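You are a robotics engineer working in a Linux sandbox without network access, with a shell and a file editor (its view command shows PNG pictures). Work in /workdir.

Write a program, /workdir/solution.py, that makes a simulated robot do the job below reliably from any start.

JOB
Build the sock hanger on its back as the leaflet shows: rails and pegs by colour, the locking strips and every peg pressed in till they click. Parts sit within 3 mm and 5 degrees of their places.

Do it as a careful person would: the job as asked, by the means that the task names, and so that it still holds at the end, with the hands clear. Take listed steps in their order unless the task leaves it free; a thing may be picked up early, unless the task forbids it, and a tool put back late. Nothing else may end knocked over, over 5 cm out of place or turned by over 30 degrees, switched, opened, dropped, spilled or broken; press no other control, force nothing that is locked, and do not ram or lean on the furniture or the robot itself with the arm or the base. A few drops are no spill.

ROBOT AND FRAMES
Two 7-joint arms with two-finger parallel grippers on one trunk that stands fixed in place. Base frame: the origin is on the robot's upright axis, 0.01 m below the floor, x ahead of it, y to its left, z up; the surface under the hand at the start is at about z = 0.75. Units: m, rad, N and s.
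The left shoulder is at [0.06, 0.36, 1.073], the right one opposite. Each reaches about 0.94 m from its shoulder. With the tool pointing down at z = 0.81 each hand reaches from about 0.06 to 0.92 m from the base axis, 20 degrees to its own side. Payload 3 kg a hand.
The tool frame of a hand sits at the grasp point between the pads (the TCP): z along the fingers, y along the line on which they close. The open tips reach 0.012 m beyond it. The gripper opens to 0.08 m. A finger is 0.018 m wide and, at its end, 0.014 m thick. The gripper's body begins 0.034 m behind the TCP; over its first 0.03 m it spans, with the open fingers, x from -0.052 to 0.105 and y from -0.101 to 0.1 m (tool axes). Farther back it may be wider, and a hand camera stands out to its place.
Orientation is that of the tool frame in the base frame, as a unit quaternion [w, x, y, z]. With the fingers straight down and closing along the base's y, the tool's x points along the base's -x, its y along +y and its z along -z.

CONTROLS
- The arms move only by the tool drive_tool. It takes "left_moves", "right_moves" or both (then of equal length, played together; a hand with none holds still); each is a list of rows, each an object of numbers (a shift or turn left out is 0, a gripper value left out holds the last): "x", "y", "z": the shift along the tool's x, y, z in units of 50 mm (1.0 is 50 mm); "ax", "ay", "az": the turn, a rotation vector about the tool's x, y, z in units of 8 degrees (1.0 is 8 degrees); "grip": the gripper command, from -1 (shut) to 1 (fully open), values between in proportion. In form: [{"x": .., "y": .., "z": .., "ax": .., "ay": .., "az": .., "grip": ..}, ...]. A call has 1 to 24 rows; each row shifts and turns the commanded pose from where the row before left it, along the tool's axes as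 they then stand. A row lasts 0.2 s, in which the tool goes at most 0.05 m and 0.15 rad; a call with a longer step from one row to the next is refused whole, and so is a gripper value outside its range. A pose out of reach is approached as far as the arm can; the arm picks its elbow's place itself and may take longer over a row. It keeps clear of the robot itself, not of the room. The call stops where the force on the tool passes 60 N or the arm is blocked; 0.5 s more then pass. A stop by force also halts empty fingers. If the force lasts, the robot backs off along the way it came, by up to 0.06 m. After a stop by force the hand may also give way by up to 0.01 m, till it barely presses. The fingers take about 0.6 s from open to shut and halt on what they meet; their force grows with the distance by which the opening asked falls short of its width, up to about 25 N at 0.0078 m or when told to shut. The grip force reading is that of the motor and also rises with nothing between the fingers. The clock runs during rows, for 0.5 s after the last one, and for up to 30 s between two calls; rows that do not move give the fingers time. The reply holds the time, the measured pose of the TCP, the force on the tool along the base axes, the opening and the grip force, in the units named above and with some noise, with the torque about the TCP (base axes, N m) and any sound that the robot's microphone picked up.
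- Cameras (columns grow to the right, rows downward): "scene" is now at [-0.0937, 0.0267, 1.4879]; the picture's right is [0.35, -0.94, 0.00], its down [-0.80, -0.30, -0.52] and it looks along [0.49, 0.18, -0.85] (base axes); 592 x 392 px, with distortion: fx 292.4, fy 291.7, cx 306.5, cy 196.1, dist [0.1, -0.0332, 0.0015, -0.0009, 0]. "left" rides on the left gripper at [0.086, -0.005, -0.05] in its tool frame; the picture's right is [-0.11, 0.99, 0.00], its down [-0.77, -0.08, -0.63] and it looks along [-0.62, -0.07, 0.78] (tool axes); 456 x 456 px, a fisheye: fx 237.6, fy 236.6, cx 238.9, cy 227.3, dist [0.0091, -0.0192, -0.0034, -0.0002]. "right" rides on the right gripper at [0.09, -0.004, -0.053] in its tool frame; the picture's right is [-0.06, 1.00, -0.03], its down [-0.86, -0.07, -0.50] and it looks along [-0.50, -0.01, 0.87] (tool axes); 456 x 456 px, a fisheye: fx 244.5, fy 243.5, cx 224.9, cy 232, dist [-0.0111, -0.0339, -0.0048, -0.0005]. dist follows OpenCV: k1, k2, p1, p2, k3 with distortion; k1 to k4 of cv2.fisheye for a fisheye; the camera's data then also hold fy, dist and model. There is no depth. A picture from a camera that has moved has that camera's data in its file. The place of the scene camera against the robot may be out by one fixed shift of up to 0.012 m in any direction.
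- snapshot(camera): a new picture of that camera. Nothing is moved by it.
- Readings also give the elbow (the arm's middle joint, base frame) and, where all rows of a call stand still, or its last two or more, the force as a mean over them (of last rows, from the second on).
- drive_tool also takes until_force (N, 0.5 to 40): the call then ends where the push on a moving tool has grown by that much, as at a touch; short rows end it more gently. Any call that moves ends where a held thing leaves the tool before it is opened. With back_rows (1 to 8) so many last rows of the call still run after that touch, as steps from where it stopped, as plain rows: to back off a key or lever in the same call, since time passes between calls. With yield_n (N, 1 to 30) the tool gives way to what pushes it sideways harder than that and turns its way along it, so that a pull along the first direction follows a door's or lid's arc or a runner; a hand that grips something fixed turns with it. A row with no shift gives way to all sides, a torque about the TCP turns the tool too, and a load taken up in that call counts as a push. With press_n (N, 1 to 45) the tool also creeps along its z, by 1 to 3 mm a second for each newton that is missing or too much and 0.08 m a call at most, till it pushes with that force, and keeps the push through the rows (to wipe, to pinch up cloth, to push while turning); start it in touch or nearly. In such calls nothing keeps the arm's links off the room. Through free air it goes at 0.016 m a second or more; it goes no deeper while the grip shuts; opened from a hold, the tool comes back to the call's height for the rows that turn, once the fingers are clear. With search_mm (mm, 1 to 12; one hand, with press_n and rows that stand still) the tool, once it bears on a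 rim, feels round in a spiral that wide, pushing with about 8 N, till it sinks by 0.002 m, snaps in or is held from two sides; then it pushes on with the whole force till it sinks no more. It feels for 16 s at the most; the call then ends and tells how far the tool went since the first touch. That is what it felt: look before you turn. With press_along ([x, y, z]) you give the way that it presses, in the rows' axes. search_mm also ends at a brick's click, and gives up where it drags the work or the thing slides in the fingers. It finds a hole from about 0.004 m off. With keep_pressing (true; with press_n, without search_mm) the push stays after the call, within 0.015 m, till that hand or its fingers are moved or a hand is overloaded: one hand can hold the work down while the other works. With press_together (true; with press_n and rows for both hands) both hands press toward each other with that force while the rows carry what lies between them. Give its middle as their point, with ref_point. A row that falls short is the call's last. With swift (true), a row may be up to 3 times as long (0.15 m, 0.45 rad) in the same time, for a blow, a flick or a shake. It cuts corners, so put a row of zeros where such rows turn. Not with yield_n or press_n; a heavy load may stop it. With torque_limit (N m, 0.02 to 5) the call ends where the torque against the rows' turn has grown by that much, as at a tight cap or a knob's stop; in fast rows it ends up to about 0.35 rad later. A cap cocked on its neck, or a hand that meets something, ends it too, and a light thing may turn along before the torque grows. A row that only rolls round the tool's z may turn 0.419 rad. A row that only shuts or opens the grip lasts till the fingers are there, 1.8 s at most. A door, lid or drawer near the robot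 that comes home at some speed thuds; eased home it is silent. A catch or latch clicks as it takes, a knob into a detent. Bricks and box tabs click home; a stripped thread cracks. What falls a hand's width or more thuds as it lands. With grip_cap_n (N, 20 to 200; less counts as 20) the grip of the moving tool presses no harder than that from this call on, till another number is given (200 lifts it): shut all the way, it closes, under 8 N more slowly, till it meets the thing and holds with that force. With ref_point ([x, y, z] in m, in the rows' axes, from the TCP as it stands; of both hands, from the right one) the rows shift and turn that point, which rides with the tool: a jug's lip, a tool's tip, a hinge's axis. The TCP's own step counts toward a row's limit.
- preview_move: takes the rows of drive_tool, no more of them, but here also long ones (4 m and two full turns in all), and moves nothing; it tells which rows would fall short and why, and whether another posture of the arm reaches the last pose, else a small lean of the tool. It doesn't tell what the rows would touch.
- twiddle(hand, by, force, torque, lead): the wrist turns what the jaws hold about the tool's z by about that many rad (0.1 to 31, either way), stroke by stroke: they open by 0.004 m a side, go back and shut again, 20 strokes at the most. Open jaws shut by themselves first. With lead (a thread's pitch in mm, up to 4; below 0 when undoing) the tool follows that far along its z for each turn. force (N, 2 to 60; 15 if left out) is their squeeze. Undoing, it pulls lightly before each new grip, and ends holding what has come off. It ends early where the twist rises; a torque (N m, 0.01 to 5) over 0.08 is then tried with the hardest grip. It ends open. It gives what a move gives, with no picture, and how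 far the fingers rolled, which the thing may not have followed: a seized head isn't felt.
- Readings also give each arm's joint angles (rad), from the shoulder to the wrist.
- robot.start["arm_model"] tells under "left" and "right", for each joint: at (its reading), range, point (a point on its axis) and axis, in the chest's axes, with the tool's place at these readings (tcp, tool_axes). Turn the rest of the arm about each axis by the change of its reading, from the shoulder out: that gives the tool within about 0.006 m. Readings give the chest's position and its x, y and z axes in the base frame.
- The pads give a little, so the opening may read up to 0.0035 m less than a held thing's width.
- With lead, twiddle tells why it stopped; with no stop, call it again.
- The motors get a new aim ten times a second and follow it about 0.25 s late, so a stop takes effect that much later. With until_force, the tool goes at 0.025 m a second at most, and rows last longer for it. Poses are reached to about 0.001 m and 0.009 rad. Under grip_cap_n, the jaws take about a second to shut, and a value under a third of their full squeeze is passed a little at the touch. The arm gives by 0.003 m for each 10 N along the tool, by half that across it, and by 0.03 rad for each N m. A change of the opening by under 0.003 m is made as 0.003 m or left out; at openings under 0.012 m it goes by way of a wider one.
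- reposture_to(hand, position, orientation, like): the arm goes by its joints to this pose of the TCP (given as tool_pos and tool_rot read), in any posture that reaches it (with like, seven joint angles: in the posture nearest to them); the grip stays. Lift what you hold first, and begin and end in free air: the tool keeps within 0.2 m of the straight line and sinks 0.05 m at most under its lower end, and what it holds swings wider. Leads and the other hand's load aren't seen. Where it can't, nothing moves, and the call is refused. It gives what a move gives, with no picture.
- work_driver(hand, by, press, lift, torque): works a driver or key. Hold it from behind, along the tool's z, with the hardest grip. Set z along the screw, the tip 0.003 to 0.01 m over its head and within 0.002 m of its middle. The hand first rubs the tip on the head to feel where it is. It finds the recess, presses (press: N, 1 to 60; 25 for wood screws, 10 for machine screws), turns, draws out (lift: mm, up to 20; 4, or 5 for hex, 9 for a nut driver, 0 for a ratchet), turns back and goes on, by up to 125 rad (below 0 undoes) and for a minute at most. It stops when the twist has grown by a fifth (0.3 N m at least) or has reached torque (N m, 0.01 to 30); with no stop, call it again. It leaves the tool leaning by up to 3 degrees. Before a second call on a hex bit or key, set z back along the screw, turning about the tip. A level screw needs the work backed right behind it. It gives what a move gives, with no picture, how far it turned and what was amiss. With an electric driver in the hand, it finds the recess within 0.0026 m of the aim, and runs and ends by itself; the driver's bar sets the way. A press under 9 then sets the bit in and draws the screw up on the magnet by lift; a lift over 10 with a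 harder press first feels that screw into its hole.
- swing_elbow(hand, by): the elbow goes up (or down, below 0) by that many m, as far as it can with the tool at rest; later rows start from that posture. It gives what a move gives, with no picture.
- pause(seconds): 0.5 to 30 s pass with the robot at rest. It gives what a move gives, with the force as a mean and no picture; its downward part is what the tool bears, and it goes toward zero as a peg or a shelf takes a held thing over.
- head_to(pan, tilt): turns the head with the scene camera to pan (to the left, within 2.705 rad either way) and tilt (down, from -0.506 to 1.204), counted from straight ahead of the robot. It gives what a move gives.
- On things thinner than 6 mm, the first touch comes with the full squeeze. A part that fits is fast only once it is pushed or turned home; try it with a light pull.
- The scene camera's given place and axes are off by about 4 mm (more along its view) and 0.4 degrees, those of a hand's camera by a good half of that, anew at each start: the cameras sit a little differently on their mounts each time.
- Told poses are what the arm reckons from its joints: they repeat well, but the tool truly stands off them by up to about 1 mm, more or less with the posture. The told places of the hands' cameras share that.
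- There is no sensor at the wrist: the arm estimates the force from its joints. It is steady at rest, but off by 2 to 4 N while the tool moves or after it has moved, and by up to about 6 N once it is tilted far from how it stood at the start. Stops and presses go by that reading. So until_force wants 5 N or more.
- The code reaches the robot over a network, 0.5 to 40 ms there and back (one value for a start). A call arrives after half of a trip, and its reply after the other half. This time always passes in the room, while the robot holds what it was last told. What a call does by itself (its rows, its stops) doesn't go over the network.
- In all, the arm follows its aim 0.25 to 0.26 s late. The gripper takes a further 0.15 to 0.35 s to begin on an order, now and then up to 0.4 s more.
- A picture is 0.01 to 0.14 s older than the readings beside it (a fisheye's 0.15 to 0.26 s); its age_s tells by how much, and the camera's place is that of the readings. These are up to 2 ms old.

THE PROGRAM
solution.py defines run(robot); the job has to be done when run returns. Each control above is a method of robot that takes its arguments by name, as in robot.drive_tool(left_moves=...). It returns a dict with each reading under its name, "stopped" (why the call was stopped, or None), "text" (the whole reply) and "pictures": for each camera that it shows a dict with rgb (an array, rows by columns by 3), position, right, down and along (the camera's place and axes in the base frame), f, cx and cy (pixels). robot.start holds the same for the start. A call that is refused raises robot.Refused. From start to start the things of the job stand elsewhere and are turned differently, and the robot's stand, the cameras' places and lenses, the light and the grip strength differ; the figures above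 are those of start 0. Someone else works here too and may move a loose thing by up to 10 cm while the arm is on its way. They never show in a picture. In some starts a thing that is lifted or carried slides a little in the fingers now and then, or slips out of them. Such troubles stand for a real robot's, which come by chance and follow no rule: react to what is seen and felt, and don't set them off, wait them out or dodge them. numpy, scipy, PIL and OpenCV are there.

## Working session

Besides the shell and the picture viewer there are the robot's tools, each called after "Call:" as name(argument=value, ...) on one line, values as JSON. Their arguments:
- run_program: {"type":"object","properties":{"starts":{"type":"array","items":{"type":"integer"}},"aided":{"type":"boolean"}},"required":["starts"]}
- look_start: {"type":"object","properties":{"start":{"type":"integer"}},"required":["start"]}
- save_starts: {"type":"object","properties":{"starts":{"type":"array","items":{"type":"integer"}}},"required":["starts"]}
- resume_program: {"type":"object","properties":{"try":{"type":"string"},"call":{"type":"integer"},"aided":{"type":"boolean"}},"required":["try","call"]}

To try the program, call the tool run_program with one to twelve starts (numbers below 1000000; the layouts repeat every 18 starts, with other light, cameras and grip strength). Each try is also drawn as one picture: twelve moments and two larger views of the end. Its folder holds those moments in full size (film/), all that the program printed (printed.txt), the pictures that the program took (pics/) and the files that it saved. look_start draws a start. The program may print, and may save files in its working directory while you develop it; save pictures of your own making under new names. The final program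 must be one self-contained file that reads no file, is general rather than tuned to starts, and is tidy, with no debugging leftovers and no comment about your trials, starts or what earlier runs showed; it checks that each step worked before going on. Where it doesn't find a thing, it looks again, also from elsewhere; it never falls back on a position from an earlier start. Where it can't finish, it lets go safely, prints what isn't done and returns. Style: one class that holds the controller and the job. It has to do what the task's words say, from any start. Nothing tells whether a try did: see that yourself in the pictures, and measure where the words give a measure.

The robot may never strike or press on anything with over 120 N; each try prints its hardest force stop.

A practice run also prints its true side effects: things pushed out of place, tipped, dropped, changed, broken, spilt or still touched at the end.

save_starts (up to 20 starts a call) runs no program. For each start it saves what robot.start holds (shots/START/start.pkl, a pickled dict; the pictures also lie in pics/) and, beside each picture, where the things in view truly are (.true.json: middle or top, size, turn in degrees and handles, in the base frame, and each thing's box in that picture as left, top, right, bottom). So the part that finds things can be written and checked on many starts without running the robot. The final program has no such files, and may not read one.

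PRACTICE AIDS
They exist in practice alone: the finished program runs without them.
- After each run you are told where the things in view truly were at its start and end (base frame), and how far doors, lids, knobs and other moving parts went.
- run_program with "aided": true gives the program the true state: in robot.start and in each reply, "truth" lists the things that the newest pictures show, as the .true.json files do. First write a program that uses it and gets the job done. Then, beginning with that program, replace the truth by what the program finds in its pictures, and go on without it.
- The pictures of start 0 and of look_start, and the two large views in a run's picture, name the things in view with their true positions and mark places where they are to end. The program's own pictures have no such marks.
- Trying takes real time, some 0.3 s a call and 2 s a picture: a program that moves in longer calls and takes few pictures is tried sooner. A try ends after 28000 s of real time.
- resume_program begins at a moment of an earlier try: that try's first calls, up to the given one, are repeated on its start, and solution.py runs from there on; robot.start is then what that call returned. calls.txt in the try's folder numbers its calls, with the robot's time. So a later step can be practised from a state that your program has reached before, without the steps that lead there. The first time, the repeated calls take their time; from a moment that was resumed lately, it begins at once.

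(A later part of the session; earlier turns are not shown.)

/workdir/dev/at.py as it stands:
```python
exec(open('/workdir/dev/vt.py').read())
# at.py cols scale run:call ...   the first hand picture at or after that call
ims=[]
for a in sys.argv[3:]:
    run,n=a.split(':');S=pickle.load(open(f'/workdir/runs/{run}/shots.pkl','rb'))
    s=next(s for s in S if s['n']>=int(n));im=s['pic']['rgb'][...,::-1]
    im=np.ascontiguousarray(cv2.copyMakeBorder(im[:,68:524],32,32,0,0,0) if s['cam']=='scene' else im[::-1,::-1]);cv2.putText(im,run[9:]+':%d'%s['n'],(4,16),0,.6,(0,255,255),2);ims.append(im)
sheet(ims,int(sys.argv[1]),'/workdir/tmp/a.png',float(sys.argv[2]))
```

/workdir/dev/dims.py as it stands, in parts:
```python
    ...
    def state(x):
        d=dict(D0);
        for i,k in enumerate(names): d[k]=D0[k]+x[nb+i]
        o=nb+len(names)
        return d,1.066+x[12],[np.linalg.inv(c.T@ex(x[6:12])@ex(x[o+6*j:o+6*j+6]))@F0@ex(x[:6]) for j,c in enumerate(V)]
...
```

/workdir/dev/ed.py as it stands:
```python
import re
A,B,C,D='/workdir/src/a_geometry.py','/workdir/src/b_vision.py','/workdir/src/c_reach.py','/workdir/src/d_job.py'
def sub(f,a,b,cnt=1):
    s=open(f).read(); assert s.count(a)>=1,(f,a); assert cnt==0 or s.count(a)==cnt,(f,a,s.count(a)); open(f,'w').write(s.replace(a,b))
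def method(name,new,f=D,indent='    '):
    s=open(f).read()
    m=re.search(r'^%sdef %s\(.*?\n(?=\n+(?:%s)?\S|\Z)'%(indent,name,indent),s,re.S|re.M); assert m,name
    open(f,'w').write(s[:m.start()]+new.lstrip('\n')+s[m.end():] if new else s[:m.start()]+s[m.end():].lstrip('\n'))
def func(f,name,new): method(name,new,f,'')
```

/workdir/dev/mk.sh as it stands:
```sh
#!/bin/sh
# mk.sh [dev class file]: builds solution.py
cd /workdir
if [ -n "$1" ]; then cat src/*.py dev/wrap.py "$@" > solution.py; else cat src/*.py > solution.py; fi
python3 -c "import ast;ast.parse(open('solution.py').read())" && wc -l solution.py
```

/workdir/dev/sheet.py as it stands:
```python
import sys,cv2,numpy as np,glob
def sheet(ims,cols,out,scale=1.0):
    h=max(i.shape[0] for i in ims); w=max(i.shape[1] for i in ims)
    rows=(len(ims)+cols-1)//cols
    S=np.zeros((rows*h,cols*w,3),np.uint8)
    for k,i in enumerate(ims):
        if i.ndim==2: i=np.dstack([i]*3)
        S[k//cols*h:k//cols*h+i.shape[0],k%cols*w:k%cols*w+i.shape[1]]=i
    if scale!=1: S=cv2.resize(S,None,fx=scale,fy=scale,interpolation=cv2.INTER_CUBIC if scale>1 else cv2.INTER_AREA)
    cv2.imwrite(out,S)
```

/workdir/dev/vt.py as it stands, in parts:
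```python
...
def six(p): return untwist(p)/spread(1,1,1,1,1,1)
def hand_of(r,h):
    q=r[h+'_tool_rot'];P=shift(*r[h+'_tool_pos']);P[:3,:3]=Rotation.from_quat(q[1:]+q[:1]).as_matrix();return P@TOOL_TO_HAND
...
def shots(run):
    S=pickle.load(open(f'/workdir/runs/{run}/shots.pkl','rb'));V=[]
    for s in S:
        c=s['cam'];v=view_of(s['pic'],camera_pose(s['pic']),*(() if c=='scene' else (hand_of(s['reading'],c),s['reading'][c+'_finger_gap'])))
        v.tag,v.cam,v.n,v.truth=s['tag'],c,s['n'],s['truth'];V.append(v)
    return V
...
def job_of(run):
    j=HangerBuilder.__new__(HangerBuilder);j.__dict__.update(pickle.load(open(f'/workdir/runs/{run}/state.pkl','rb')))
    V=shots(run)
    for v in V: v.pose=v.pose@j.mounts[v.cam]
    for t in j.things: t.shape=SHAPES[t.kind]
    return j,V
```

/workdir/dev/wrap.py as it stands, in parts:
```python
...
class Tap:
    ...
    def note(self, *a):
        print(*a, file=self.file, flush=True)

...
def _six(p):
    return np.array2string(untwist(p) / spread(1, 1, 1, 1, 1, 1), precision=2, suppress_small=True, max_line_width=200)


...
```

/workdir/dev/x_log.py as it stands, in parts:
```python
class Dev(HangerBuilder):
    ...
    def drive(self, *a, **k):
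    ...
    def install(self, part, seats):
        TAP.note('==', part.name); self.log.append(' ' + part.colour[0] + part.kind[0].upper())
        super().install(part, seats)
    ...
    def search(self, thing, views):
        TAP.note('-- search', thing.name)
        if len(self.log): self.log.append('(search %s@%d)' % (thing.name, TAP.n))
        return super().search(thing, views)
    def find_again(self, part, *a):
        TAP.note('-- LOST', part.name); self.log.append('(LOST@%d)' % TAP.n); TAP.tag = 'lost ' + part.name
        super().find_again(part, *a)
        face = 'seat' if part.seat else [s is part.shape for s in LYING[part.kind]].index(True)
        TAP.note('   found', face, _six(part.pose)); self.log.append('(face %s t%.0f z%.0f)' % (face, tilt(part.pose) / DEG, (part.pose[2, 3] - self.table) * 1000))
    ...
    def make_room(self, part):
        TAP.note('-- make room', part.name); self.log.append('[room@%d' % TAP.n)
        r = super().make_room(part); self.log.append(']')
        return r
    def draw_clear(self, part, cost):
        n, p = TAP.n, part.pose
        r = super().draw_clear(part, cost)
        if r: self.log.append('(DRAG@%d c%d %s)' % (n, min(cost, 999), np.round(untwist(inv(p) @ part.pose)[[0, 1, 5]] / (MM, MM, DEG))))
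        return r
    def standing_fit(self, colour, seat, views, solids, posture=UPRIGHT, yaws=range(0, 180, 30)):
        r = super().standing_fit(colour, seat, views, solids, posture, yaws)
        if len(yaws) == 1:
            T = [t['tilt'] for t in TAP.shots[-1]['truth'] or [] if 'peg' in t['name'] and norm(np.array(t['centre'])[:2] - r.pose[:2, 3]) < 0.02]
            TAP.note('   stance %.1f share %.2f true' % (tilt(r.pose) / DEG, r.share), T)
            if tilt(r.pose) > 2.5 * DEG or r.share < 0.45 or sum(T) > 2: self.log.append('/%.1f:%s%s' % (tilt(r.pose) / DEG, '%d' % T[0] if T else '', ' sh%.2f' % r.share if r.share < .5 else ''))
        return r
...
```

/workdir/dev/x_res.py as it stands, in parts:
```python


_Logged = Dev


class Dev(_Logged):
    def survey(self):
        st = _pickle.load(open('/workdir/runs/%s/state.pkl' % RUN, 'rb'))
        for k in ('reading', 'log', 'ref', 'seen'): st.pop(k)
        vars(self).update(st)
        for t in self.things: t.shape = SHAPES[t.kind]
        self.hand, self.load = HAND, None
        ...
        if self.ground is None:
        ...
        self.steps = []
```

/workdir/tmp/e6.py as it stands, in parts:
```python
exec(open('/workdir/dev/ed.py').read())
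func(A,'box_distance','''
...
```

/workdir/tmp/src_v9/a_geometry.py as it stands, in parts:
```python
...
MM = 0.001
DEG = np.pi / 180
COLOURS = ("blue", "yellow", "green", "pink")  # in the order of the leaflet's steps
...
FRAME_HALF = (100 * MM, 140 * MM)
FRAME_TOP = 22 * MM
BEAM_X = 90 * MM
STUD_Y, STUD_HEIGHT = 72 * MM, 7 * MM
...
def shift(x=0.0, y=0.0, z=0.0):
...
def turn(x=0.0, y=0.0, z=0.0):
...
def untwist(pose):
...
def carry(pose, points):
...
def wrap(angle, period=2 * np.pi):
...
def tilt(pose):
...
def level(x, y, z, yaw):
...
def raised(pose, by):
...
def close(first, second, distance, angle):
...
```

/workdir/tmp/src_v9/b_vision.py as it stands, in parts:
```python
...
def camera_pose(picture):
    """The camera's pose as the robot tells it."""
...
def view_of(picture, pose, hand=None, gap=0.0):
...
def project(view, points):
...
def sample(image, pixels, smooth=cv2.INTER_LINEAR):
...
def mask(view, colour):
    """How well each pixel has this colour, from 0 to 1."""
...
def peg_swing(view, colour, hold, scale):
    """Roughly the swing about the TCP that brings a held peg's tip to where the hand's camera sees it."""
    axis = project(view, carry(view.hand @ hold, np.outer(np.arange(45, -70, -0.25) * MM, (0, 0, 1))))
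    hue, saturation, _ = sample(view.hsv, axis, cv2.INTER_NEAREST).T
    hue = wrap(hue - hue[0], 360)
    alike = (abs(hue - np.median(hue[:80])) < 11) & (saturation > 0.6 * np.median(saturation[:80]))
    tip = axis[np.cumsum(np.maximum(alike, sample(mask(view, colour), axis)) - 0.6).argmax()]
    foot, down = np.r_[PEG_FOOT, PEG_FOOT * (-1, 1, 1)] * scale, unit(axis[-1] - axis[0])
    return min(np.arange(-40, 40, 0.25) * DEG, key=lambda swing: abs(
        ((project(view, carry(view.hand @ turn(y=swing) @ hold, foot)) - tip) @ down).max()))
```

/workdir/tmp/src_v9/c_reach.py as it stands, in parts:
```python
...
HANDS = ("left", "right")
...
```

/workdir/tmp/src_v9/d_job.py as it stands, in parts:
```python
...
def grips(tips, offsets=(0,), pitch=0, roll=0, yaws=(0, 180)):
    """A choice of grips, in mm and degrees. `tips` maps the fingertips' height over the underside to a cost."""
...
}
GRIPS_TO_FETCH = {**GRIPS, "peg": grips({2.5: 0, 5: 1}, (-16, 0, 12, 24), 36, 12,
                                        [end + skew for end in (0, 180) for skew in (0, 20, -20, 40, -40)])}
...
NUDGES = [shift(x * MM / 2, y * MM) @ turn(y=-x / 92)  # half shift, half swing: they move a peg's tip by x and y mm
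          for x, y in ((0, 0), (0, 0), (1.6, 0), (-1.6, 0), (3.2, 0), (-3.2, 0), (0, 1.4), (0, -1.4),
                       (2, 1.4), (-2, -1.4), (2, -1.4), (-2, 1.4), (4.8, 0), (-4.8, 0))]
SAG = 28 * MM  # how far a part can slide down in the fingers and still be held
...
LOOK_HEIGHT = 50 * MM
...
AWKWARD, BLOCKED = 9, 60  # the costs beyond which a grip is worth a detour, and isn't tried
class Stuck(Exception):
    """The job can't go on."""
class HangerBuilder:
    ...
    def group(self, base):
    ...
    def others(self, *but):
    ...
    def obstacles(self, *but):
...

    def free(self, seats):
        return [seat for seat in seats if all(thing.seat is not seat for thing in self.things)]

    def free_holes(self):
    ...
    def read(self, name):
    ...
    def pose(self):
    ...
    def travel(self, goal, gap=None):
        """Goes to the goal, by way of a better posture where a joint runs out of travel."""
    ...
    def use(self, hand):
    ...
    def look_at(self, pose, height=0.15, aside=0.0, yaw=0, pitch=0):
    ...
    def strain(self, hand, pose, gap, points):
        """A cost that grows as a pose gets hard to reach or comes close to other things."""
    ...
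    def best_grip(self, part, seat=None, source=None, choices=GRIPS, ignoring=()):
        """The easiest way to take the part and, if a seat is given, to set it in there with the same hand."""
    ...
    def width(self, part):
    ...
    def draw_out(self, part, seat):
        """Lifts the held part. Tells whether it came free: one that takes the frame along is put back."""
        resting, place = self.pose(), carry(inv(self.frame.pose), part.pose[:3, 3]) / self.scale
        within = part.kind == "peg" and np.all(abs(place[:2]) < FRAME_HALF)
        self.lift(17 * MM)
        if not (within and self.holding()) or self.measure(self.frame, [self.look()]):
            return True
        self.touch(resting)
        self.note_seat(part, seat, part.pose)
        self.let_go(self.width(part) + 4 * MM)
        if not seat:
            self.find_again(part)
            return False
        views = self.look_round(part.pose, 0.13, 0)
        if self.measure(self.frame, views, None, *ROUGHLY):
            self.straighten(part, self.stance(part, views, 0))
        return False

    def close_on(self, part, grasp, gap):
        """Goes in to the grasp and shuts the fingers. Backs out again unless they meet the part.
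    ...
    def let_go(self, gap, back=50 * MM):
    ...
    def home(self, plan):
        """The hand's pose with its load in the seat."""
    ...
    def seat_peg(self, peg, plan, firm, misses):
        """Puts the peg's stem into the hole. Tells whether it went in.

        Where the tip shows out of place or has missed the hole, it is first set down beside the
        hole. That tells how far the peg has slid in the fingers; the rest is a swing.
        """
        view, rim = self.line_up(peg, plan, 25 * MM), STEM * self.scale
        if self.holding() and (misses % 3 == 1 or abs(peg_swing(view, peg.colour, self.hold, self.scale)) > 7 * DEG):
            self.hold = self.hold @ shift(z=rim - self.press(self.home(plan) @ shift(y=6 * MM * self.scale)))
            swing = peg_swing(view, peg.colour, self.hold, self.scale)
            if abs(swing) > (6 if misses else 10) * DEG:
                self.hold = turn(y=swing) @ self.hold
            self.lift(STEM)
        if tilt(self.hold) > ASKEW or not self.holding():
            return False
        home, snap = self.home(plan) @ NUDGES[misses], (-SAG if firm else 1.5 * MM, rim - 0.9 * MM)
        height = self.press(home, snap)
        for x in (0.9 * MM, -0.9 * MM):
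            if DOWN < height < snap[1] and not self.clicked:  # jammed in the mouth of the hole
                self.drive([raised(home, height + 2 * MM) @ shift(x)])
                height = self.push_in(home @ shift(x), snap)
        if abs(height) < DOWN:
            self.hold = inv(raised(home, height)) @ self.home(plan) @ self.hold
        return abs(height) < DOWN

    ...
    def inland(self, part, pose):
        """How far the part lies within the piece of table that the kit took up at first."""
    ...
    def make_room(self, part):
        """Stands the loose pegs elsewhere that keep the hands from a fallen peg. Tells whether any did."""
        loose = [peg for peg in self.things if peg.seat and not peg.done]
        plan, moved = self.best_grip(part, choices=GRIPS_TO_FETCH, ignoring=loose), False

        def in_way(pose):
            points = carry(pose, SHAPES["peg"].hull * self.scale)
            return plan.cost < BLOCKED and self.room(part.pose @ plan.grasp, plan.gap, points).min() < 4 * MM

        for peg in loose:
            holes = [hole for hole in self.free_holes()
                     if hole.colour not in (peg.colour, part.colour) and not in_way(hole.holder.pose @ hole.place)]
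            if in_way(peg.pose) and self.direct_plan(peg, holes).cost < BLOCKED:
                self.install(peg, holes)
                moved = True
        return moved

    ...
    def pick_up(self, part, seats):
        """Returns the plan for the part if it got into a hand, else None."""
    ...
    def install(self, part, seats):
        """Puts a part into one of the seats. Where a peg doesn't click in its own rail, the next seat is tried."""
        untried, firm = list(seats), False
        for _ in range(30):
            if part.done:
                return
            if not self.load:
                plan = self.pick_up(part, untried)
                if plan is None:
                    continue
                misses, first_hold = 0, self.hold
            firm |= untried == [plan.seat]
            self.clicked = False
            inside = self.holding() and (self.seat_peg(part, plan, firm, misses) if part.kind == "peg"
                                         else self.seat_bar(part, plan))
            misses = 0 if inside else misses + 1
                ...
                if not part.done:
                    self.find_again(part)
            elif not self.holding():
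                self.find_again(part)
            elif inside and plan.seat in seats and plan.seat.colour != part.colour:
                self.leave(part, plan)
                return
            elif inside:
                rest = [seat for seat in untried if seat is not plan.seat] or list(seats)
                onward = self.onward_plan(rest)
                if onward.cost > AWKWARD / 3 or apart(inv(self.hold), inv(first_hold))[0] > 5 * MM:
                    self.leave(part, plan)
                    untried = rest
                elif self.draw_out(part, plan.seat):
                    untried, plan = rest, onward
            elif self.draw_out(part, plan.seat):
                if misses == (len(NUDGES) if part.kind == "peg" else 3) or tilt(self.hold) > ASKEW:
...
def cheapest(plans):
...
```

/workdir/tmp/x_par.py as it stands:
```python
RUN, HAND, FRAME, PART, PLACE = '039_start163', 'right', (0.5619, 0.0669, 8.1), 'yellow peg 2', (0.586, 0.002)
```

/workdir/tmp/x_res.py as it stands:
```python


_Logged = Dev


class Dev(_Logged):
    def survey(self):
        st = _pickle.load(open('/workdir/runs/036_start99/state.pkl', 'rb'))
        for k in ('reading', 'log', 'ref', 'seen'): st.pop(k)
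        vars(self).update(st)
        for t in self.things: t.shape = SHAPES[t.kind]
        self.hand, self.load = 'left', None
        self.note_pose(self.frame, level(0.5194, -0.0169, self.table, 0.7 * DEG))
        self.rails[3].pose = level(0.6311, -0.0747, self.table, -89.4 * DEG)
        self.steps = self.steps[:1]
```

View /workdir/tmp/a.png

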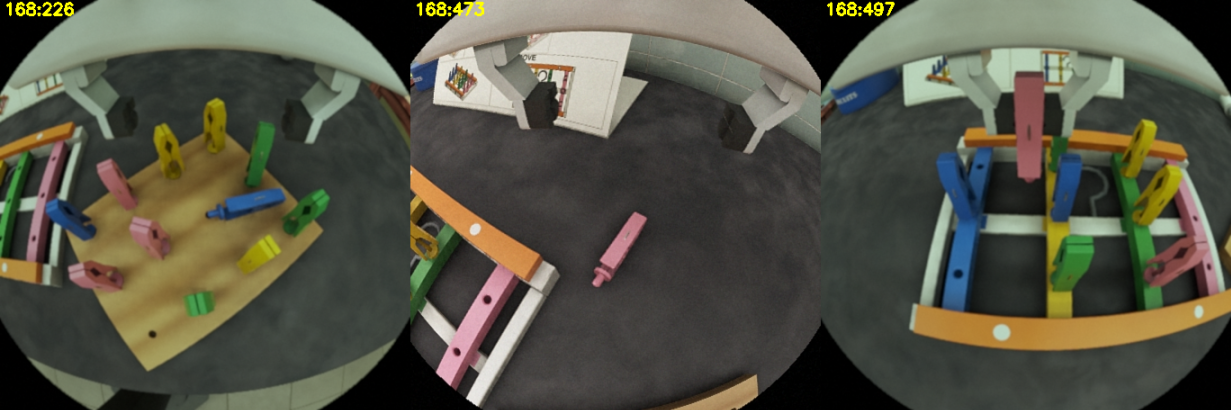

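```bash
cd /workdir && cat > tmp/e7.py <<'EOF'
exec(open('/workdir/dev/ed.py').read())
sub(D,'grips({2.5: 0, 5: 1}, (-16','grips({2.5: 0, 5: 1, 7.5: 3, 12: 5}, (-16')
sub(D,'''    def free(self, seats):
        return [seat for seat in seats if all(thing.seat is not seat for thing in self.things)]
''','''    def free(self, seats, *but):
        return [seat for seat in seats if all(thing.seat is not seat for thing in self.others(*but))]
''')
sub(D,'plan = self.pick_up(part, untried)','plan = self.pick_up(part, self.free(untried, part))')
sub(D,'''rest = [seat for seat in untried if seat is not plan.seat] or list(seats)''','''rest = [seat for seat in self.free(untried) if seat is not plan.seat] or self.free(seats)''')
sub(D,'''        plan, moved = self.best_grip(part, choices=GRIPS_TO_FETCH, ignoring=loose), False
''','''        due = min((peg.colour for peg in self.things if not (peg.kind != "peg" or peg.done)), key=COLOURS.index)
        plan, moved = self.best_grip(part, choices=GRIPS_TO_FETCH, ignoring=loose), False
''')
sub(D,'not (peg.kind != "peg" or peg.done)','peg.kind == "peg" and not peg.done')
sub(D,'hole.colour not in (peg.colour, part.colour) and','hole.colour not in (peg.colour, due) and')
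sub(D,'''        resting, place = self.pose(), carry(inv(self.frame.pose), part.pose[:3, 3]) / self.scale
        within = part.kind == "peg" and np.all(abs(place[:2]) < FRAME_HALF)
''','''        resting, within = self.pose(), part.kind == "peg" and self.over_frame(part)
''')
sub(D,'''    def free(self, seats''','''    def over_frame(self, part):
        return np.all(abs(inv(self.frame.pose) @ part.pose)[:2, 3] / self.scale < FRAME_HALF)

    def free(self, seats''')
method('ease','''
    def cart(self, goal, end):
        """Takes the frame by a side, tips it up on one end (1 or -1 along its y) and slides it to the goal."""
        start, gap = self.frame.pose, self.width(self.strips[0]) + 11 * MM
        here, there = self.obstacles(*self.strips), self.obstacles(*self.group(self.frame))
        handles = [raised(level(*np.array([x, -end * STUD_Y, z * MM]) * self.scale, yaw * DEG), 12 * MM)
                   for x, z, yaw in product((BEAM_X, -BEAM_X), (14, 18, 22), (90, -90))]
        plan = cheapest(Record(cost=self.strain(hand, start @ handle, gap, here) + 200 * (handle[2, 3] - FRAME_TOP)
                               + self.strain(hand, goal @ handle, gap, there), hand=hand, handle=handle)
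                        for hand, handle in product(HANDS, handles))
        if plan.cost > 2 * AWKWARD:
            raise Stuck("neither hand can move the frame")
        self.use(plan.hand)
        self.travel(raised(start @ plan.handle, LOOK_HEIGHT), gap)
        if self.close_on(self.strips[0], start @ plan.handle, gap):
            hinge = shift(y=end * FRAME_HALF[1] * self.scale)
            arc = [hinge @ turn(x=-end * angle * DEG) @ inv(hinge) @ plan.handle for angle in range(0, 17, 2)]
            self.drive([start @ pose for pose in arc] + [goal @ pose for pose in arc[::-1]], stride=12 * MM)
            self.let_go(gap)
        self.search(self.frame, [self.look_at(goal, 0.2)])

    def uncover(self, peg):
        """Moves the frame off a peg that has fallen into it, till that peg stands in the block again."""
        place, to_frame = self.frame.pose, inv(self.frame.pose)
        end = -np.sign((to_frame @ self.block.pose)[1, 3])
        asides = [place @ shift(x * MM, (to_frame @ peg.pose)[1, 3] + end * 0.23) for x in (0, 25, -25)]
        self.cart(max(asides, key=lambda aside: min(self.inland(self.frame, aside), 0)), end)
        self.find_again(peg)
        if not self.over_frame(peg):
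            self.install(peg, self.free(self.stands))
        for _ in range(3):
            if not close(self.frame.pose, place, 15 * MM, 8 * DEG):
                self.cart(place, end)
        if not peg.seat:
            self.find_again(peg)

    def ease(self, part):
        """Makes a part that is hemmed in easier to get at. Tells whether anything was moved."""
        cost = self.best_grip(part, choices=GRIPS_TO_FETCH).cost
        trapped = part.kind == "peg" and cost > AWKWARD
        flat = part.pose[2, 3] < self.table + 8 * MM and tilt(part.pose) < 15 * DEG
        if (trapped and self.make_room(part)) or (flat and cost > AWKWARD / 2 and self.draw_clear(part, cost)):
            return True
        if trapped and self.over_frame(part):
            self.uncover(part)
            return True
        return False
''')
f='/workdir/dev/x_log.py'
sub(f,'''    def standing_fit(self''','''    def cart(self, goal, end):
        TAP.note('-- cart', _six(goal)); self.log.append('[CART@%d' % TAP.n)
        super().cart(goal, end); self.log.append(' %s]' % np.round(untwist(inv(goal) @ self.frame.pose)[[0, 1, 5]] / (MM, MM, DEG)))
    def standing_fit(self''')
EOF
python3 tmp/e7.py; echo "RUN, HAND, FRAME, PART, PLACE = '041_start165', 'left', None, 'green peg 8', (0.458, -0.062)" > tmp/x_par.py; sh dev/mk.sh dev/x_log.py dev/x_res.py tmp/x_par.py
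```

```text
1899 solution.py
```

Call:
resume_program(try="041_start165", call=494, aided=true)

```text
start 165: the program ran to its end; ended at 1231 s after 198 calls; force stops 0; side effects: none; picture: runs/042_start165/film.png
truly, at the start (base frame, m): hanger frame middle [0.477, 0.004, 0.754], turned 88.0 degrees; blue rail middle [0.501, 0.206, 0.747], turned -81.0 degrees; yellow rail middle [0.436, 0.292, 0.747], turned -95.0 degrees; green rail middle [0.48, 0.38, 0.747], turned -102.0 degrees; pink rail middle [0.625, -0.015, 0.747], turned -7.0 degrees; blue swivel peg middle [0.566, -0.378, 0.781], turned 137.0 degrees; blue swivel peg middle [0.492, -0.247, 0.781], turned 106.0 degrees; blue swivel peg middle [0.609, -0.323, 0.781], turned -129.0 degrees; yellow swivel peg middle [0.499, -0.293, 0.781], turned -44.0 degrees; yellow swivel peg middle [0.601, -0.276, 0.781], turned -82.0 degrees; yellow swivel peg middle [0.55, -0.285, 0.781], turned 77.0 degrees; green swivel peg middle [0.558, -0.331, 0.781], turned -81.0 degrees; green swivel peg middle [0.617, -0.369, 0.781], turned 107.0 degrees; green swivel peg middle [0.543, -0.239, 0.781], turned 61.0 degrees; pink swivel peg middle [0.594, -0.23, 0.781], turned 71.0 degrees; pink swivel peg middle [0.507, -0.34, 0.781], turned -132.0 degrees
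truly, at the end (base frame, m): hanger frame middle [0.472, 0.001, 0.754], turned 87.0 degrees; blue rail middle [0.468, -0.1, 0.755], turned -93.0 degrees; yellow rail middle [0.471, -0.033, 0.755], turned -93.0 degrees; green rail middle [0.473, 0.035, 0.755], turned -93.0 degrees; pink rail middle [0.477, 0.103, 0.755], turned 87.0 degrees; blue swivel peg middle [0.419, -0.098, 0.786], turned 88.0 degrees; blue swivel peg middle [0.468, -0.1, 0.786], turned 87.0 degrees; blue swivel peg middle [0.517, -0.102, 0.786], turned -93.0 degrees; yellow swivel peg middle [0.422, -0.031, 0.786], turned -93.0 degrees; yellow swivel peg middle [0.471, -0.033, 0.787], turned -93.0 degrees; yellow swivel peg middle [0.52, -0.035, 0.786], turned 88.0 degrees; green swivel peg middle [0.424, 0.037, 0.786], turned -93.0 degrees; green swivel peg middle [0.622, -0.374, 0.781], turned 104.0 degrees; green swivel peg middle [0.522, 0.032, 0.786], turned -94.0 degrees; pink swivel peg middle [0.601, -0.234, 0.781], turned 61.0 degrees; pink swivel peg middle [0.513, -0.343, 0.781], turned -143.0 degrees
The sock hanger is built.
s0.939 G22 (LOST@0)(face 1 t8 z5) gP[room@7][CART@7(search white frame@20) [ 1.  2. -0.]](LOST@20)(face 1 t0 z0) gPrHs2{slid@63 -0 3 t0}{slid@65 -0 3 t0}{slid@66 1 15 t2}^-18.0@73f18.2s-4^8.5@91s-4^8.6@101s-4^8.6@111f0.0s-3^8.4@129s-3.[CART@141(search white frame@154) [-1.  1.  0.]]r.{slid@190 1 3 t0}! tilts
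```

```bash
cd /workdir && python3 - <<'EOF'
import pickle
S=pickle.load(open('/workdir/runs/042_start165/shots.pkl','rb')); last=None
for i,s in enumerate(S):
    f=[(t['centre'][:2],t['yaw']) for t in s['truth'] or [] if 'pink s' in t['name']]
    if f and f!=last: print(i,s['n'],s['tag'],f); last=f
EOF
python3 dev/tr.py 042_start165 56 22 | cut -c1-150; python3 dev/at.py 3 0.9 042_start165:21 042_start165:56 042_start165:76
```

```text
0 2 lost green peg 8 [([0.594, -0.23], 71.0), ([0.507, -0.34], -132.0)]
11 76 line green peg 8 [([0.596, -0.229], 62.0), ([0.509, -0.34], -142.0)]
12 94 line green peg 8 [([0.598, -0.231], 62.0), ([0.51, -0.34], -142.0)]
13 104 line green peg 8 [([0.598, -0.231], 62.0), ([0.511, -0.341], -142.0)]
14 114 line green peg 8 [([0.598, -0.231], 62.0), ([0.511, -0.341], -143.0)]
15 132 line green peg 8 [([0.6, -0.234], 62.0), ([0.512, -0.343], -143.0)]
16 154 after green peg 8 [([0.601, -0.234], 61.0), ([0.513, -0.343], -143.0)]
56 l 2 544.0 -239.5 800.9 y 9.5 L0.1 -0.2 F [-1.8 2.7 23.4] g11.2 21.5  | [0.5 0.3 -2.4] t0/0.3
57 l 2 544.3 -239.5 800.9 y 10.0 L0.2 0.2 F [0.9 0.7 25.4] g11.2 21.1  | [0.3 0.3 -2.4] t1/0.3
58 l 2 543.9 -239.5 800.8 y 9.6 L0.2 -0.2 F [-1.0 1.4 29.3] g11.2 21.0  | [0.5 0.3 -2.3] t0/0.2
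59 l 2 543.8 -239.4 800.7 y 9.6 L-0.0 -0.3 F [1.4 -1.2 30.8] g11.2 20.9  | [0.6 0.2 -2.2] t0/0.4
60 l 2 543.7 -239.3 800.3 y 9.2 L0.1 -0.1 F [-0.1 -0.5 34.9] g11.2 21.2  | [0.8 0.1 -1.8] t0/0.2
61 l 2 544.0 -239.4 799.9 y 9.6 L0.1 0.2 F [-0.8 0.6 39.1] g11.2 21.0  | [0.6 0.2 -1.4] t0/0.4
62 l 2 543.9 -239.4 798.9 y 9.6 L0.3 -0.1 F [-0.3 -0.2 40.6] g11.2 21.1  | [0.6 0.1 -0.4] t0/0.1
63 l 2 544.0 -239.4 798.1 y 9.6 L0.2 -0.2 F [0.6 0.5 42.5] g11.2 21.0  | [0.4 0.2 0.4] t0/0.2
64 l 2 544.1 -239.4 797.0 y 9.6 L0.1 -0.2 F [1.2 -1.4 43.1] g11.2 21.7  | [0.3 0.2 1.5] t0/0.3
65 l 2 544.0 -239.4 795.4 y 9.6 L-0.0 -0.3 F [3.8 -3.6 44.1] g11.2 20.7  | [0.4 0.2 3.1] t0/0.4
66 l 2 541.4 -234.5 780.7 y 9.6 L1.4 0.7 F [1.9 -1.3 28.6] g11.2 20.9  | [1.1 0.2 17.8] t2/1.3
67 l 2 542.6 -236.5 780.6 y 9.8 L0.8 0.4 F [-2.8 6.8 34.9] g11.2 20.8  | [0.9 0.2 17.9] t2/0.7
68 l 2 543.9 -239.2 780.5 y 9.8 L0.7 -0.4 F [-3.2 9.6 39.0] g11.2 20.8  | [0.6 -0.1 18.] t3/0.5
69 l 2 544.2 -239.3 780.4 y 9.3 L-0.0 -0.1 F [-3.6 7.7 41.6] g11.2 20.9  | [1.3 -0.1 18.1] t2/0.3
70 l 2 544.4 -239.4 780.4 y 9.9 L0.0 0.1 F [-1.7 7.0 43.8] g11.2 20.7  | [1.1 0. 18.1] t2/0.4
71 l 2 544.2 -239.7 780.5 y 9.5 L0.4 -0.4 F [-0.4 7.2 47.8] g11.2 20.5  | [1.3 0.3 18.] t3/0.3
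72 l 2 544.3 -239.5 780.4 y 9.6 L0.1 0.1 F [-0.7 5.4 50.5] g11.2 21.3  | [1.2 0.1 18.1] t2/0.3
73 l 6 542.8 -239.0 780.4 y 9.8 L0.2 0.1 F [2.7 0.1 -0.4] g11.2 21.1  | [1.6 -0.5 18.1] t2/0.2
 pushed green peg 8 -18.0 False first touch [0.3 -0.4 2.5]
74 l 3 543.8 -239.4 797.3 y 9.8 L0.2 0.1 F [1.0 -1.4 -1.1] g11.2 21.3  | [0.7 0.1 18.2] t2/0.2
75 l 8 539.0 -213.9 849.0 y 9.8 L0.3 -0.0 F [0.6 -0.2 0.2] g11.2 21.2  | [1.4 -0.5 17.5] t2/0.0
76 snapshot left #11 line green peg 8
 fit green peg 1 v 1 at [538.5 -213.7 798.1] 9.6 d [0. -0.03 0. 0.21 0. -0.23] sup 0.00 share 0.42 n 110
 fit wood block 5 v 1 at [558.1 -307.5 740.5] 9.6 d [3.19 -0.03 -0.23 -0.22 0.2 -0.05] sup 0.96 share 0.98 n 119
 hold changed [0. -0. 0. -0. -0. -0.]
77 l 6 545.4 -232.5 835.1 y 9.3 L0.3 -0.4 F [2.0 -0.9 1.1] g11.2 20.8  | [1.1 0.1 18.4] t3/0.3
```

View /workdir/tmp/a.png

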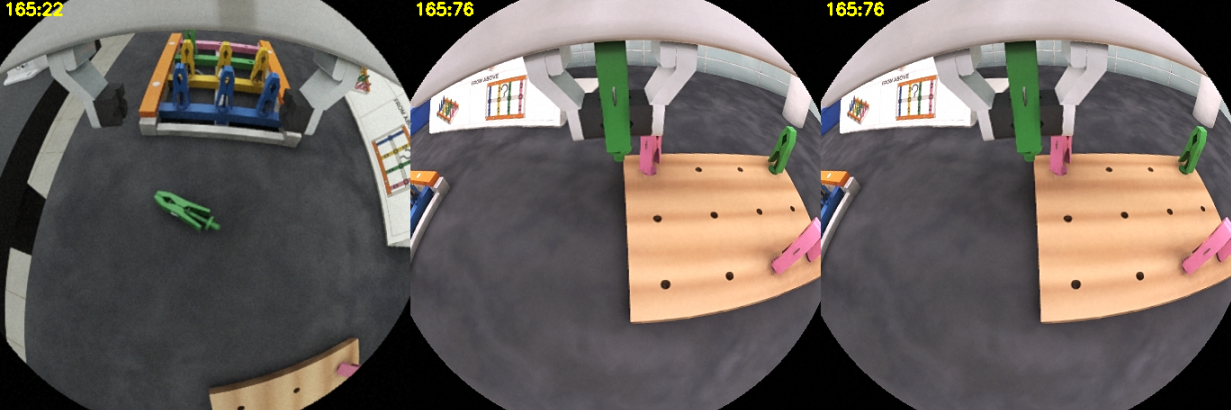

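```bash
cd /workdir && cat > tmp/e8.py <<'EOF'
exec(open('/workdir/dev/ed.py').read())
sub(D,'''        home, snap = self.home(plan) @ NUDGES[misses], (-SAG if firm else 1.5 * MM, rim - 0.9 * MM)
''','''        home = self.home(plan) @ NUDGES[misses]
        snap = (-SAG if firm else 1.5 * MM, rim - 0.9 * MM) if plan.seat.colour == peg.colour else (0, 0)
''')
EOF
python3 tmp/e8.py; grep "LOST" runs/041_start167/trace.txt | tail -1;  grep "LOST" runs/041_start166/trace.txt | tail -1; grep -E "^(465|325) " runs/041_start16[67]/trace.txt | cut -c1-80
P=$(grep "LOST" runs/041_start167/trace.txt | tail -1 | cut -c9-)
echo "RUN, HAND, FRAME, PART, PLACE = '041_start167', 'right', None, '$P', (0.52, 0.168)" > tmp/x_par.py; sh dev/mk.sh dev/x_log.py dev/x_res.py tmp/x_par.py
```

```text
-- LOST yellow peg 2
-- LOST yellow peg 6
runs/041_start166/trace.txt:325 snapshot right #79 lost yellow peg 6
runs/041_start167/trace.txt:325 snapshot right #91 lost blue peg 9
runs/041_start167/trace.txt:465 snapshot right #120 lost yellow peg 2
1900 solution.py
```

Call:
resume_program(try="041_start167", call=467, aided=true)

```text
start 167: the program ran to its end; ended at 1916 s after 259 calls; force stops 0; side effects: none; picture: runs/043_start167/film.png
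truly, at the start (base frame, m): hanger frame middle [0.538, 0.103, 0.763], turned -98.0 degrees; blue rail middle [0.477, 0.45, 0.756], turned -105.0 degrees; yellow rail middle [0.402, 0.266, 0.756], turned -4.0 degrees; green rail middle [0.747, 0.138, 0.756], turned 2.0 degrees; pink rail middle [0.591, 0.315, 0.756], turned -103.0 degrees; blue swivel peg middle [0.597, -0.19, 0.792], turned -88.0 degrees; blue swivel peg middle [0.647, -0.294, 0.792], turned -150.0 degrees; blue swivel peg middle [0.542, -0.187, 0.792], turned 43.0 degrees; yellow swivel peg middle [0.536, -0.288, 0.792], turned 99.0 degrees; yellow swivel peg middle [0.539, -0.237, 0.792], turned -48.0 degrees; yellow swivel peg middle [0.591, -0.291, 0.792], turned 95.0 degrees; green swivel peg middle [0.594, -0.24, 0.792], turned 11.0 degrees; green swivel peg middle [0.652, -0.193, 0.792], turned 2.0 degrees; green swivel peg middle [0.544, -0.137, 0.792], turned 39.0 degrees; pink swivel peg middle [0.655, -0.143, 0.792], turned -18.0 degrees; pink swivel peg middle [0.6, -0.14, 0.792], turned -5.0 degrees
truly, at the end (base frame, m): hanger frame middle [0.536, 0.102, 0.763], turned -99.0 degrees; blue rail middle [0.553, 0.21, 0.764], turned -99.0 degrees; yellow rail middle [0.541, 0.138, 0.764], turned 81.0 degrees; green rail middle [0.53, 0.067, 0.764], turned 81.0 degrees; pink rail middle [0.519, -0.005, 0.764], turned -99.0 degrees; blue swivel peg middle [0.502, 0.218, 0.798], turned 81.0 degrees; blue swivel peg middle [0.553, 0.21, 0.798], turned 80.0 degrees; blue swivel peg middle [0.605, 0.202, 0.798], turned -99.0 degrees; yellow swivel peg middle [0.537, -0.288, 0.792], turned 99.0 degrees; yellow swivel peg middle [0.541, 0.138, 0.798], turned 81.0 degrees; yellow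 swivel peg middle [0.592, -0.291, 0.792], turned 96.0 degrees; green swivel peg middle [0.595, -0.24, 0.792], turned 12.0 degrees; green swivel peg middle [0.653, -0.193, 0.792], turned 3.0 degrees; green swivel peg middle [0.545, -0.137, 0.792], turned 39.0 degrees; pink swivel peg middle [0.655, -0.142, 0.792], turned -18.0 degrees; pink swivel peg middle [0.6, -0.14, 0.792], turned -5.0 degrees
The sock hanger is built.
s1.003 G48 (LOST@0)(face 0 t7 z3) yP[room@7][CART@7(search white frame@20) [-0. -1.  0.]](LOST@20)(face 1 t0 z1) yPl<OUT@34><thud@34>(hand over failed@36)(LOST@36)(face 1 t0 z0)lHs32f-0.0s32(down@96)(LOST@100)(face 0 t0 z-0)r{kick@132 z-1 t3}Hs34f0.2s35(down@144)(LOST@149)(face 1 t0 z0)lHs16f0.6s17f2.0f2.2s-17f7.0[CART@211(search white frame@223) [2. 1. 0.]]r.! tilts
```

```bash
cd /workdir && P=$(grep "LOST" runs/041_start166/trace.txt | tail -1 | cut -c9-)
echo "RUN, HAND, FRAME, PART, PLACE = '041_start166', 'right', None, '$P', (0.448, -0.249)" > tmp/x_par.py; sh dev/mk.sh dev/x_log.py dev/x_res.py tmp/x_par.py
```

```text
1900 solution.py
```

Call:
resume_program(try="041_start166", call=327, aided=true)

```text
start 166: the program ran to its end; ended at 914 s after 46 calls; force stops 0; side effects: sa yellow peg2 was dropped, not set down; picture: runs/044_start166/film.png
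truly, at the start (base frame, m): hanger frame middle [0.512, -0.148, 0.747], turned -109.0 degrees; blue rail middle [0.538, 0.12, 0.74], turned -113.0 degrees; yellow rail middle [0.663, 0.331, 0.74], turned -74.0 degrees; green rail middle [0.646, -0.01, 0.74], turned 75.0 degrees; pink rail middle [0.55, 0.195, 0.74], turned 66.0 degrees; blue swivel peg middle [0.474, -0.432, 0.775], turned -124.0 degrees; blue swivel peg middle [0.483, -0.361, 0.775], turned -28.0 degrees; blue swivel peg middle [0.465, -0.503, 0.775], turned -1.0 degrees; yellow swivel peg middle [0.514, -0.405, 0.775], turned 140.0 degrees; yellow swivel peg middle [0.365, -0.444, 0.775], turned 111.0 degrees; yellow swivel peg middle [0.435, -0.46, 0.775], turned 14.0 degrees; green swivel peg middle [0.444, -0.389, 0.775], turned -114.0 degrees; green swivel peg middle [0.544, -0.448, 0.775], turned 139.0 degrees; green swivel peg middle [0.404, -0.416, 0.775], turned 12.0 degrees; pink swivel peg middle [0.425, -0.531, 0.775], turned -73.0 degrees; pink swivel peg middle [0.505, -0.476, 0.775], turned 121.0 degrees
truly, at the end (base frame, m): hanger frame middle [0.514, -0.145, 0.747], turned -108.0 degrees; blue rail middle [0.546, -0.045, 0.748], turned -108.0 degrees; yellow rail middle [0.524, -0.112, 0.748], turned -108.0 degrees; green rail middle [0.503, -0.178, 0.748], turned 72.0 degrees; pink rail middle [0.482, -0.245, 0.748], turned 72.0 degrees; blue swivel peg middle [0.498, -0.03, 0.781], turned -108.0 degrees; blue swivel peg middle [0.546, -0.046, 0.78], turned -109.0 degrees; blue swivel peg middle [0.592, -0.061, 0.78], turned -107.0 degrees; yellow swivel peg middle [0.477, -0.097, 0.78], turned 72.0 degrees; yellow swivel peg middle [0.364, -0.444, 0.775], turned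 112.0 degrees; yellow swivel peg middle [0.485, -0.275, 0.78], turned 42.0 degrees; green swivel peg middle [0.444, -0.389, 0.775], turned -114.0 degrees; green swivel peg middle [0.544, -0.448, 0.775], turned 139.0 degrees; green swivel peg middle [0.404, -0.416, 0.775], turned 12.0 degrees; pink swivel peg middle [0.425, -0.531, 0.775], turned -73.0 degrees; pink swivel peg middle [0.504, -0.476, 0.775], turned 122.0 degrees
Stopped: the yellow peg 6 is nowhere to be seen. Not put in: yellow peg, yellow peg, green peg, green peg, green peg, pink peg, pink peg, pink peg.
s0.962 G37 (LOST@0) tilts 2,
```

```bash
cd /workdir && grep -B8 "swing [13][0-9]\.\|swing -1[0-9]\." runs/043_start167/trace.txt | grep "snapshot\|swing" | cut -c1-60 | tr '\n' ';'; python3 dev/at.py 3 0.9 043_start167:82 043_start167:133 043_start167:180 044_start166:2 044_start166:4 044_start166:6
```

```text
88 snapshot right #27 line yellow peg 2;   swing 31.5;   swing 31.5;135 snapshot left #37 line yellow peg 2;   swing 34.0;   swing 34.8;180 snapshot right #43 line yellow peg 2;   swing 16.0;   swing 16.8;   swing -16.8;
```

View /workdir/tmp/a.png

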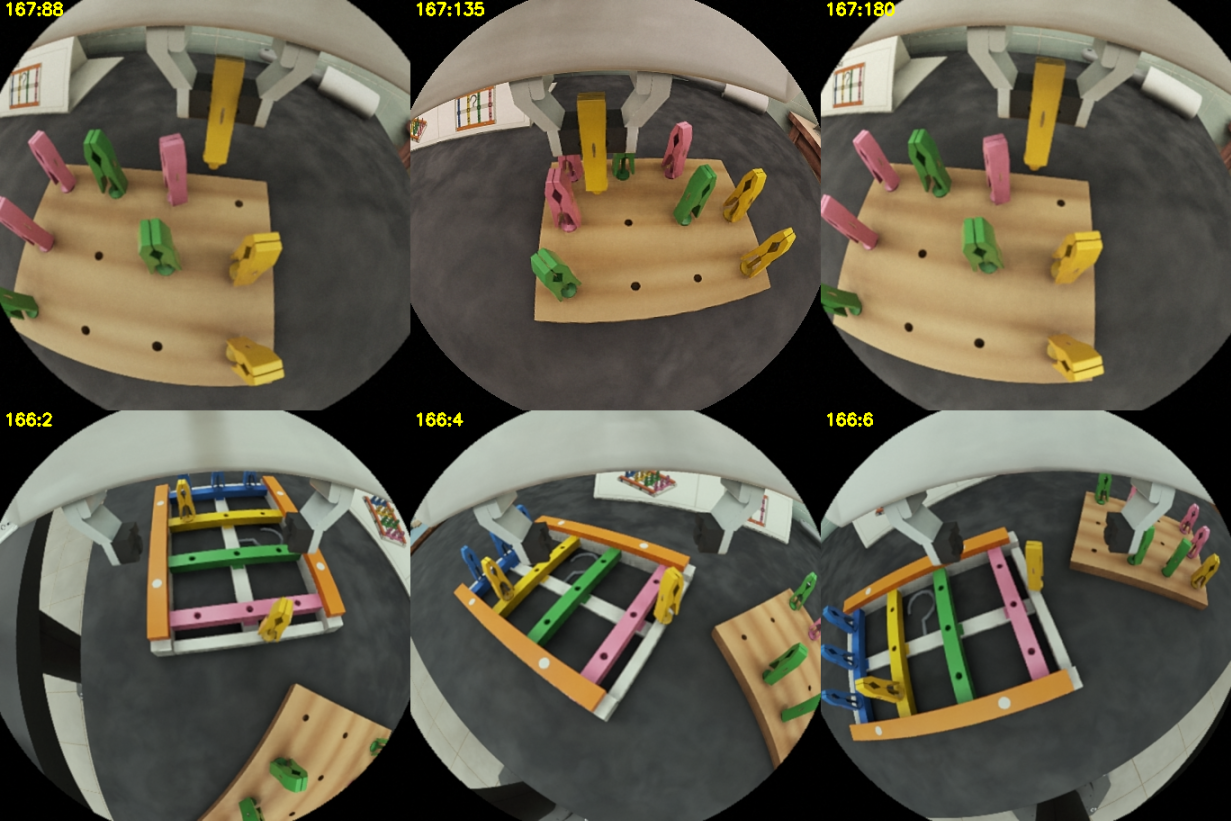

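```bash
cd /workdir && cat > tmp/sw2.py <<'EOF'
exec(open('/workdir/dev/vt.py').read())
def tip(view,colour,k,wood):
    axis = project(view, carry(view.hand, np.outer(np.arange(-1, -116, -0.25) * MM, (0, 0, 1))))
    hue, saturation, _ = sample(view.hsv, axis, cv2.INTER_NEAREST).T
    hue = wrap(hue - hue[0], 360)
    rich=saturation > k * np.median(saturation[:80])
    alike = (abs(hue - np.median(hue[:80])) < 11) & rich
    m=sample(mask(view, colour), axis)
    return np.cumsum(np.maximum(alike, m) - 0.6).argmax()/4
n=0;D=[]
for run in ['043_start167']+[r[14:] for r in sorted(glob.glob('/workdir/runs/03[3-9]_*'))+sorted(glob.glob('/workdir/runs/041*'))]:
    S=pickle.load(open(f'/workdir/runs/{run}/shots.pkl','rb'))
    for s in S:
        if s['tag'].startswith('line') and 'peg' in s['tag'] and s['cam']!='scene':
            c=s['cam'];v=view_of(s['pic'],camera_pose(s['pic']),hand_of(s['reading'],c),0.012);col=s['tag'].split()[1]
            t=[tip(v,col,k,0) for k in (.6,.7,.75,.8)];n+=1
            if max(t)-min(t)>1.5: print(run,s['n'],col,t)
print(n)
EOF
timeout 500 python3 tmp/sw2.py | tail -30
```

```text
035_start92 587 pink [np.float64(55.25), np.float64(54.25), np.float64(53.5), np.float64(53.5)]
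036_start98 255 yellow [np.float64(44.25), np.float64(44.25), np.float64(43.25), np.float64(42.5)]
039_start163 473 yellow [np.float64(114.75), np.float64(63.25), np.float64(56.5), np.float64(55.5)]
041_start164 411 yellow [np.float64(49.25), np.float64(48.5), np.float64(48.5), np.float64(46.75)]
041_start164 428 yellow [np.float64(45.0), np.float64(44.0), np.float64(44.0), np.float64(43.25)]
434
```

```bash
cd /workdir && sed -i "s/t=\[tip(v,col,k,0)/t=[float(tip(v,col,k,0))/; s/for run in \['043_start167'\].*/for run in ['043_start167']:/; s/if max(t)-min(t)>1.5: //" tmp/sw2.py && cat >> tmp/sw2.py <<'EOF'
for s in S:
    if s['n'] in (88,135):
        c=s['cam'];v=view_of(s['pic'],camera_pose(s['pic']),hand_of(s['reading'],c),0.012)
        print(sample(v.hsv,project(v, carry(v.hand, np.outer(np.arange(-1, -100, -9) * MM, (0, 0, 1)))),cv2.INTER_NEAREST).T)
EOF
python3 tmp/sw2.py
```

```text
043_start167 88 yellow [57.5, 56.75, 56.75, 56.75]
043_start167 135 yellow [56.0, 55.5, 55.5, 54.5]
043_start167 180 yellow [57.25, 57.25, 57.25, 56.25]
043_start167 196 yellow [54.0, 54.0, 54.0, 53.0]
043_start167 233 yellow [47.0, 47.0, 47.0, 46.25]
043_start167 243 yellow [49.5, 49.25, 49.25, 49.25]
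6
[[42.04 43.06 43.18 45.91 46.38 46.74 40.26 32.89 34.31 31.05 34.4 ]
 [ 0.76  0.73  0.7   0.79  0.79  0.78  0.74  0.39  0.46  0.48  0.44]
 [ 0.56  0.6   0.62  0.7   0.7   0.72  0.56  0.37  0.55  0.49  0.56]]
[[46.22 47.02 46.86 47.7  48.86 48.81 41.36 36.69 38.09 37.83 36.75]
 [ 0.87  0.87  0.87  0.9   0.88  0.88  0.74  0.5   0.47  0.47  0.5 ]
 [ 0.56  0.61  0.63  0.64  0.68  0.68  0.51  0.53  0.57  0.59  0.57]]
```

```bash
cd /workdir && python3 dev/tr.py 043_start167 87 7 | cut -c1-170; cat > tmp/sw3.py <<'EOF'
exec(open('/workdir/dev/vt.py').read())
j,V=job_of('043_start167')
for v in V:
    if v.n in (88,135,180):
        print(v.n,[round(peg_swing(v,'yellow',turn(y=p*DEG)@shift(z=-.053),j.scale)/DEG,1) for p in (0,3,-3)])
EOF
python3 tmp/sw3.py; sed -i 's/saturation > 0.6 \* np.median/saturation > 0.75 * np.median/' src/b_vision.py; python3 tmp/sw3.py
```

```text
87 r 14 648.7 -268.7 860.1 y -3.3 L-0.1 -0.3 F [0.2 -2.2 0.5] g12.0 28.2  | [1.3 -0.2 -1.2] t1/0.3
88 snapshot right #27 line yellow peg 2
 fit yellow peg 1 v 1 at [649. -268.2 807.5] -3.7 d [0.03 0.57 0.04 -0.23 0.01 -0.33] sup 0.45 share 0.76 n 89
 fit wood block 9 v 1 at [595.5 -214.8 750.6] -3.1 d [0.19 0.19 0.61 0.03 -0.06 -0.03] sup 1.00 share 1.00 n 99
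 hold changed [0.03 0.57 0.04 -0.23 0.01 -0.33]
 swing 31.5
89 r 8 647.3 -288.4 846.8 y -2.7 L0.3 0.0 F [0.9 -1.5 1.7] g12.0 28.0  | [0.8 -0.4 -0.9] t1/0.1
90 r 2 uf7 647.0 -288.0 819.2 y -2.7 L0.3 0.0 F [1.5 -1.6 1.8] g12.0 28.1 STOP  | [1.1 -0.8 -1.3] t1/0.1
91 r 2 647.3 -287.9 819.1 y -2.7 L0.4 -0.3 F [1.4 -1.3 7.6] g12.0 28.1  | [0.7 -0.9 -1.2] t1/0.3
92 r 2 647.6 -287.4 819.0 y -2.7 L-0.1 -0.1 F [-0.9 -1.5 12.1] g12.0 28.7  | [0.4 -0.3 -1.1] t1/0.3
93 r 2 647.9 -287.7 819.0 y -2.7 L0.3 0.1 F [-1.0 -1.6 17.5] g12.0 27.8  | [1.2 -1.1 -1.1] t2/0.2
88 [np.float64(1.2), np.float64(-2.0), np.float64(33.8)]
135 [np.float64(10.0), np.float64(6.2), np.float64(37.0)]
180 [np.float64(28.8), np.float64(13.8), np.float64(31.8)]
88 [np.float64(0.2), np.float64(-3.0), np.float64(3.2)]
135 [np.float64(-1.2), np.float64(-4.2), np.float64(1.8)]
180 [np.float64(1.5), np.float64(-1.5), np.float64(4.5)]
```

```bash
cd /workdir && sed -i 's/saturation > 0.75 \* np.median/saturation > 0.73 * np.median/' src/b_vision.py && python3 tmp/sw3.py | tr -d '\n' | sed 's/np.float64//g'; echo; cat > tmp/g1.py <<'EOF'
exec(open('/workdir/dev/vt.py').read())
j=HangerBuilder.__new__(HangerBuilder);j.__dict__.update(pickle.load(open(f'/workdir/runs/{sys.argv[1]}/state.pkl','rb')))
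part=next(t for t in j.things if t.name==sys.argv[2])
t=time.time();p=j.best_grip(part,choices=GRIPS_TO_FETCH);print(p.cost,six(p.grasp),p.gap,time.time()-t)
EOF
python3 tmp/g1.py 041_start166 "yellow peg 6"; rm -rf tmp/src_v9; cp -r src tmp/src_v9; sh dev/mkf.sh "peg" 0.5 4 6 5
```

```text
88 [(0.2), (-3.0), (4.2)]135 [(-1.2), (-4.2), (1.8)]180 [(1.5), (-1.5), (4.5)]
12.161027372054363 [-24.     0.    27.97  -6.23  18.76 178.49] 0.017540375978863654 7.594039678573608
1916 solution.py
```

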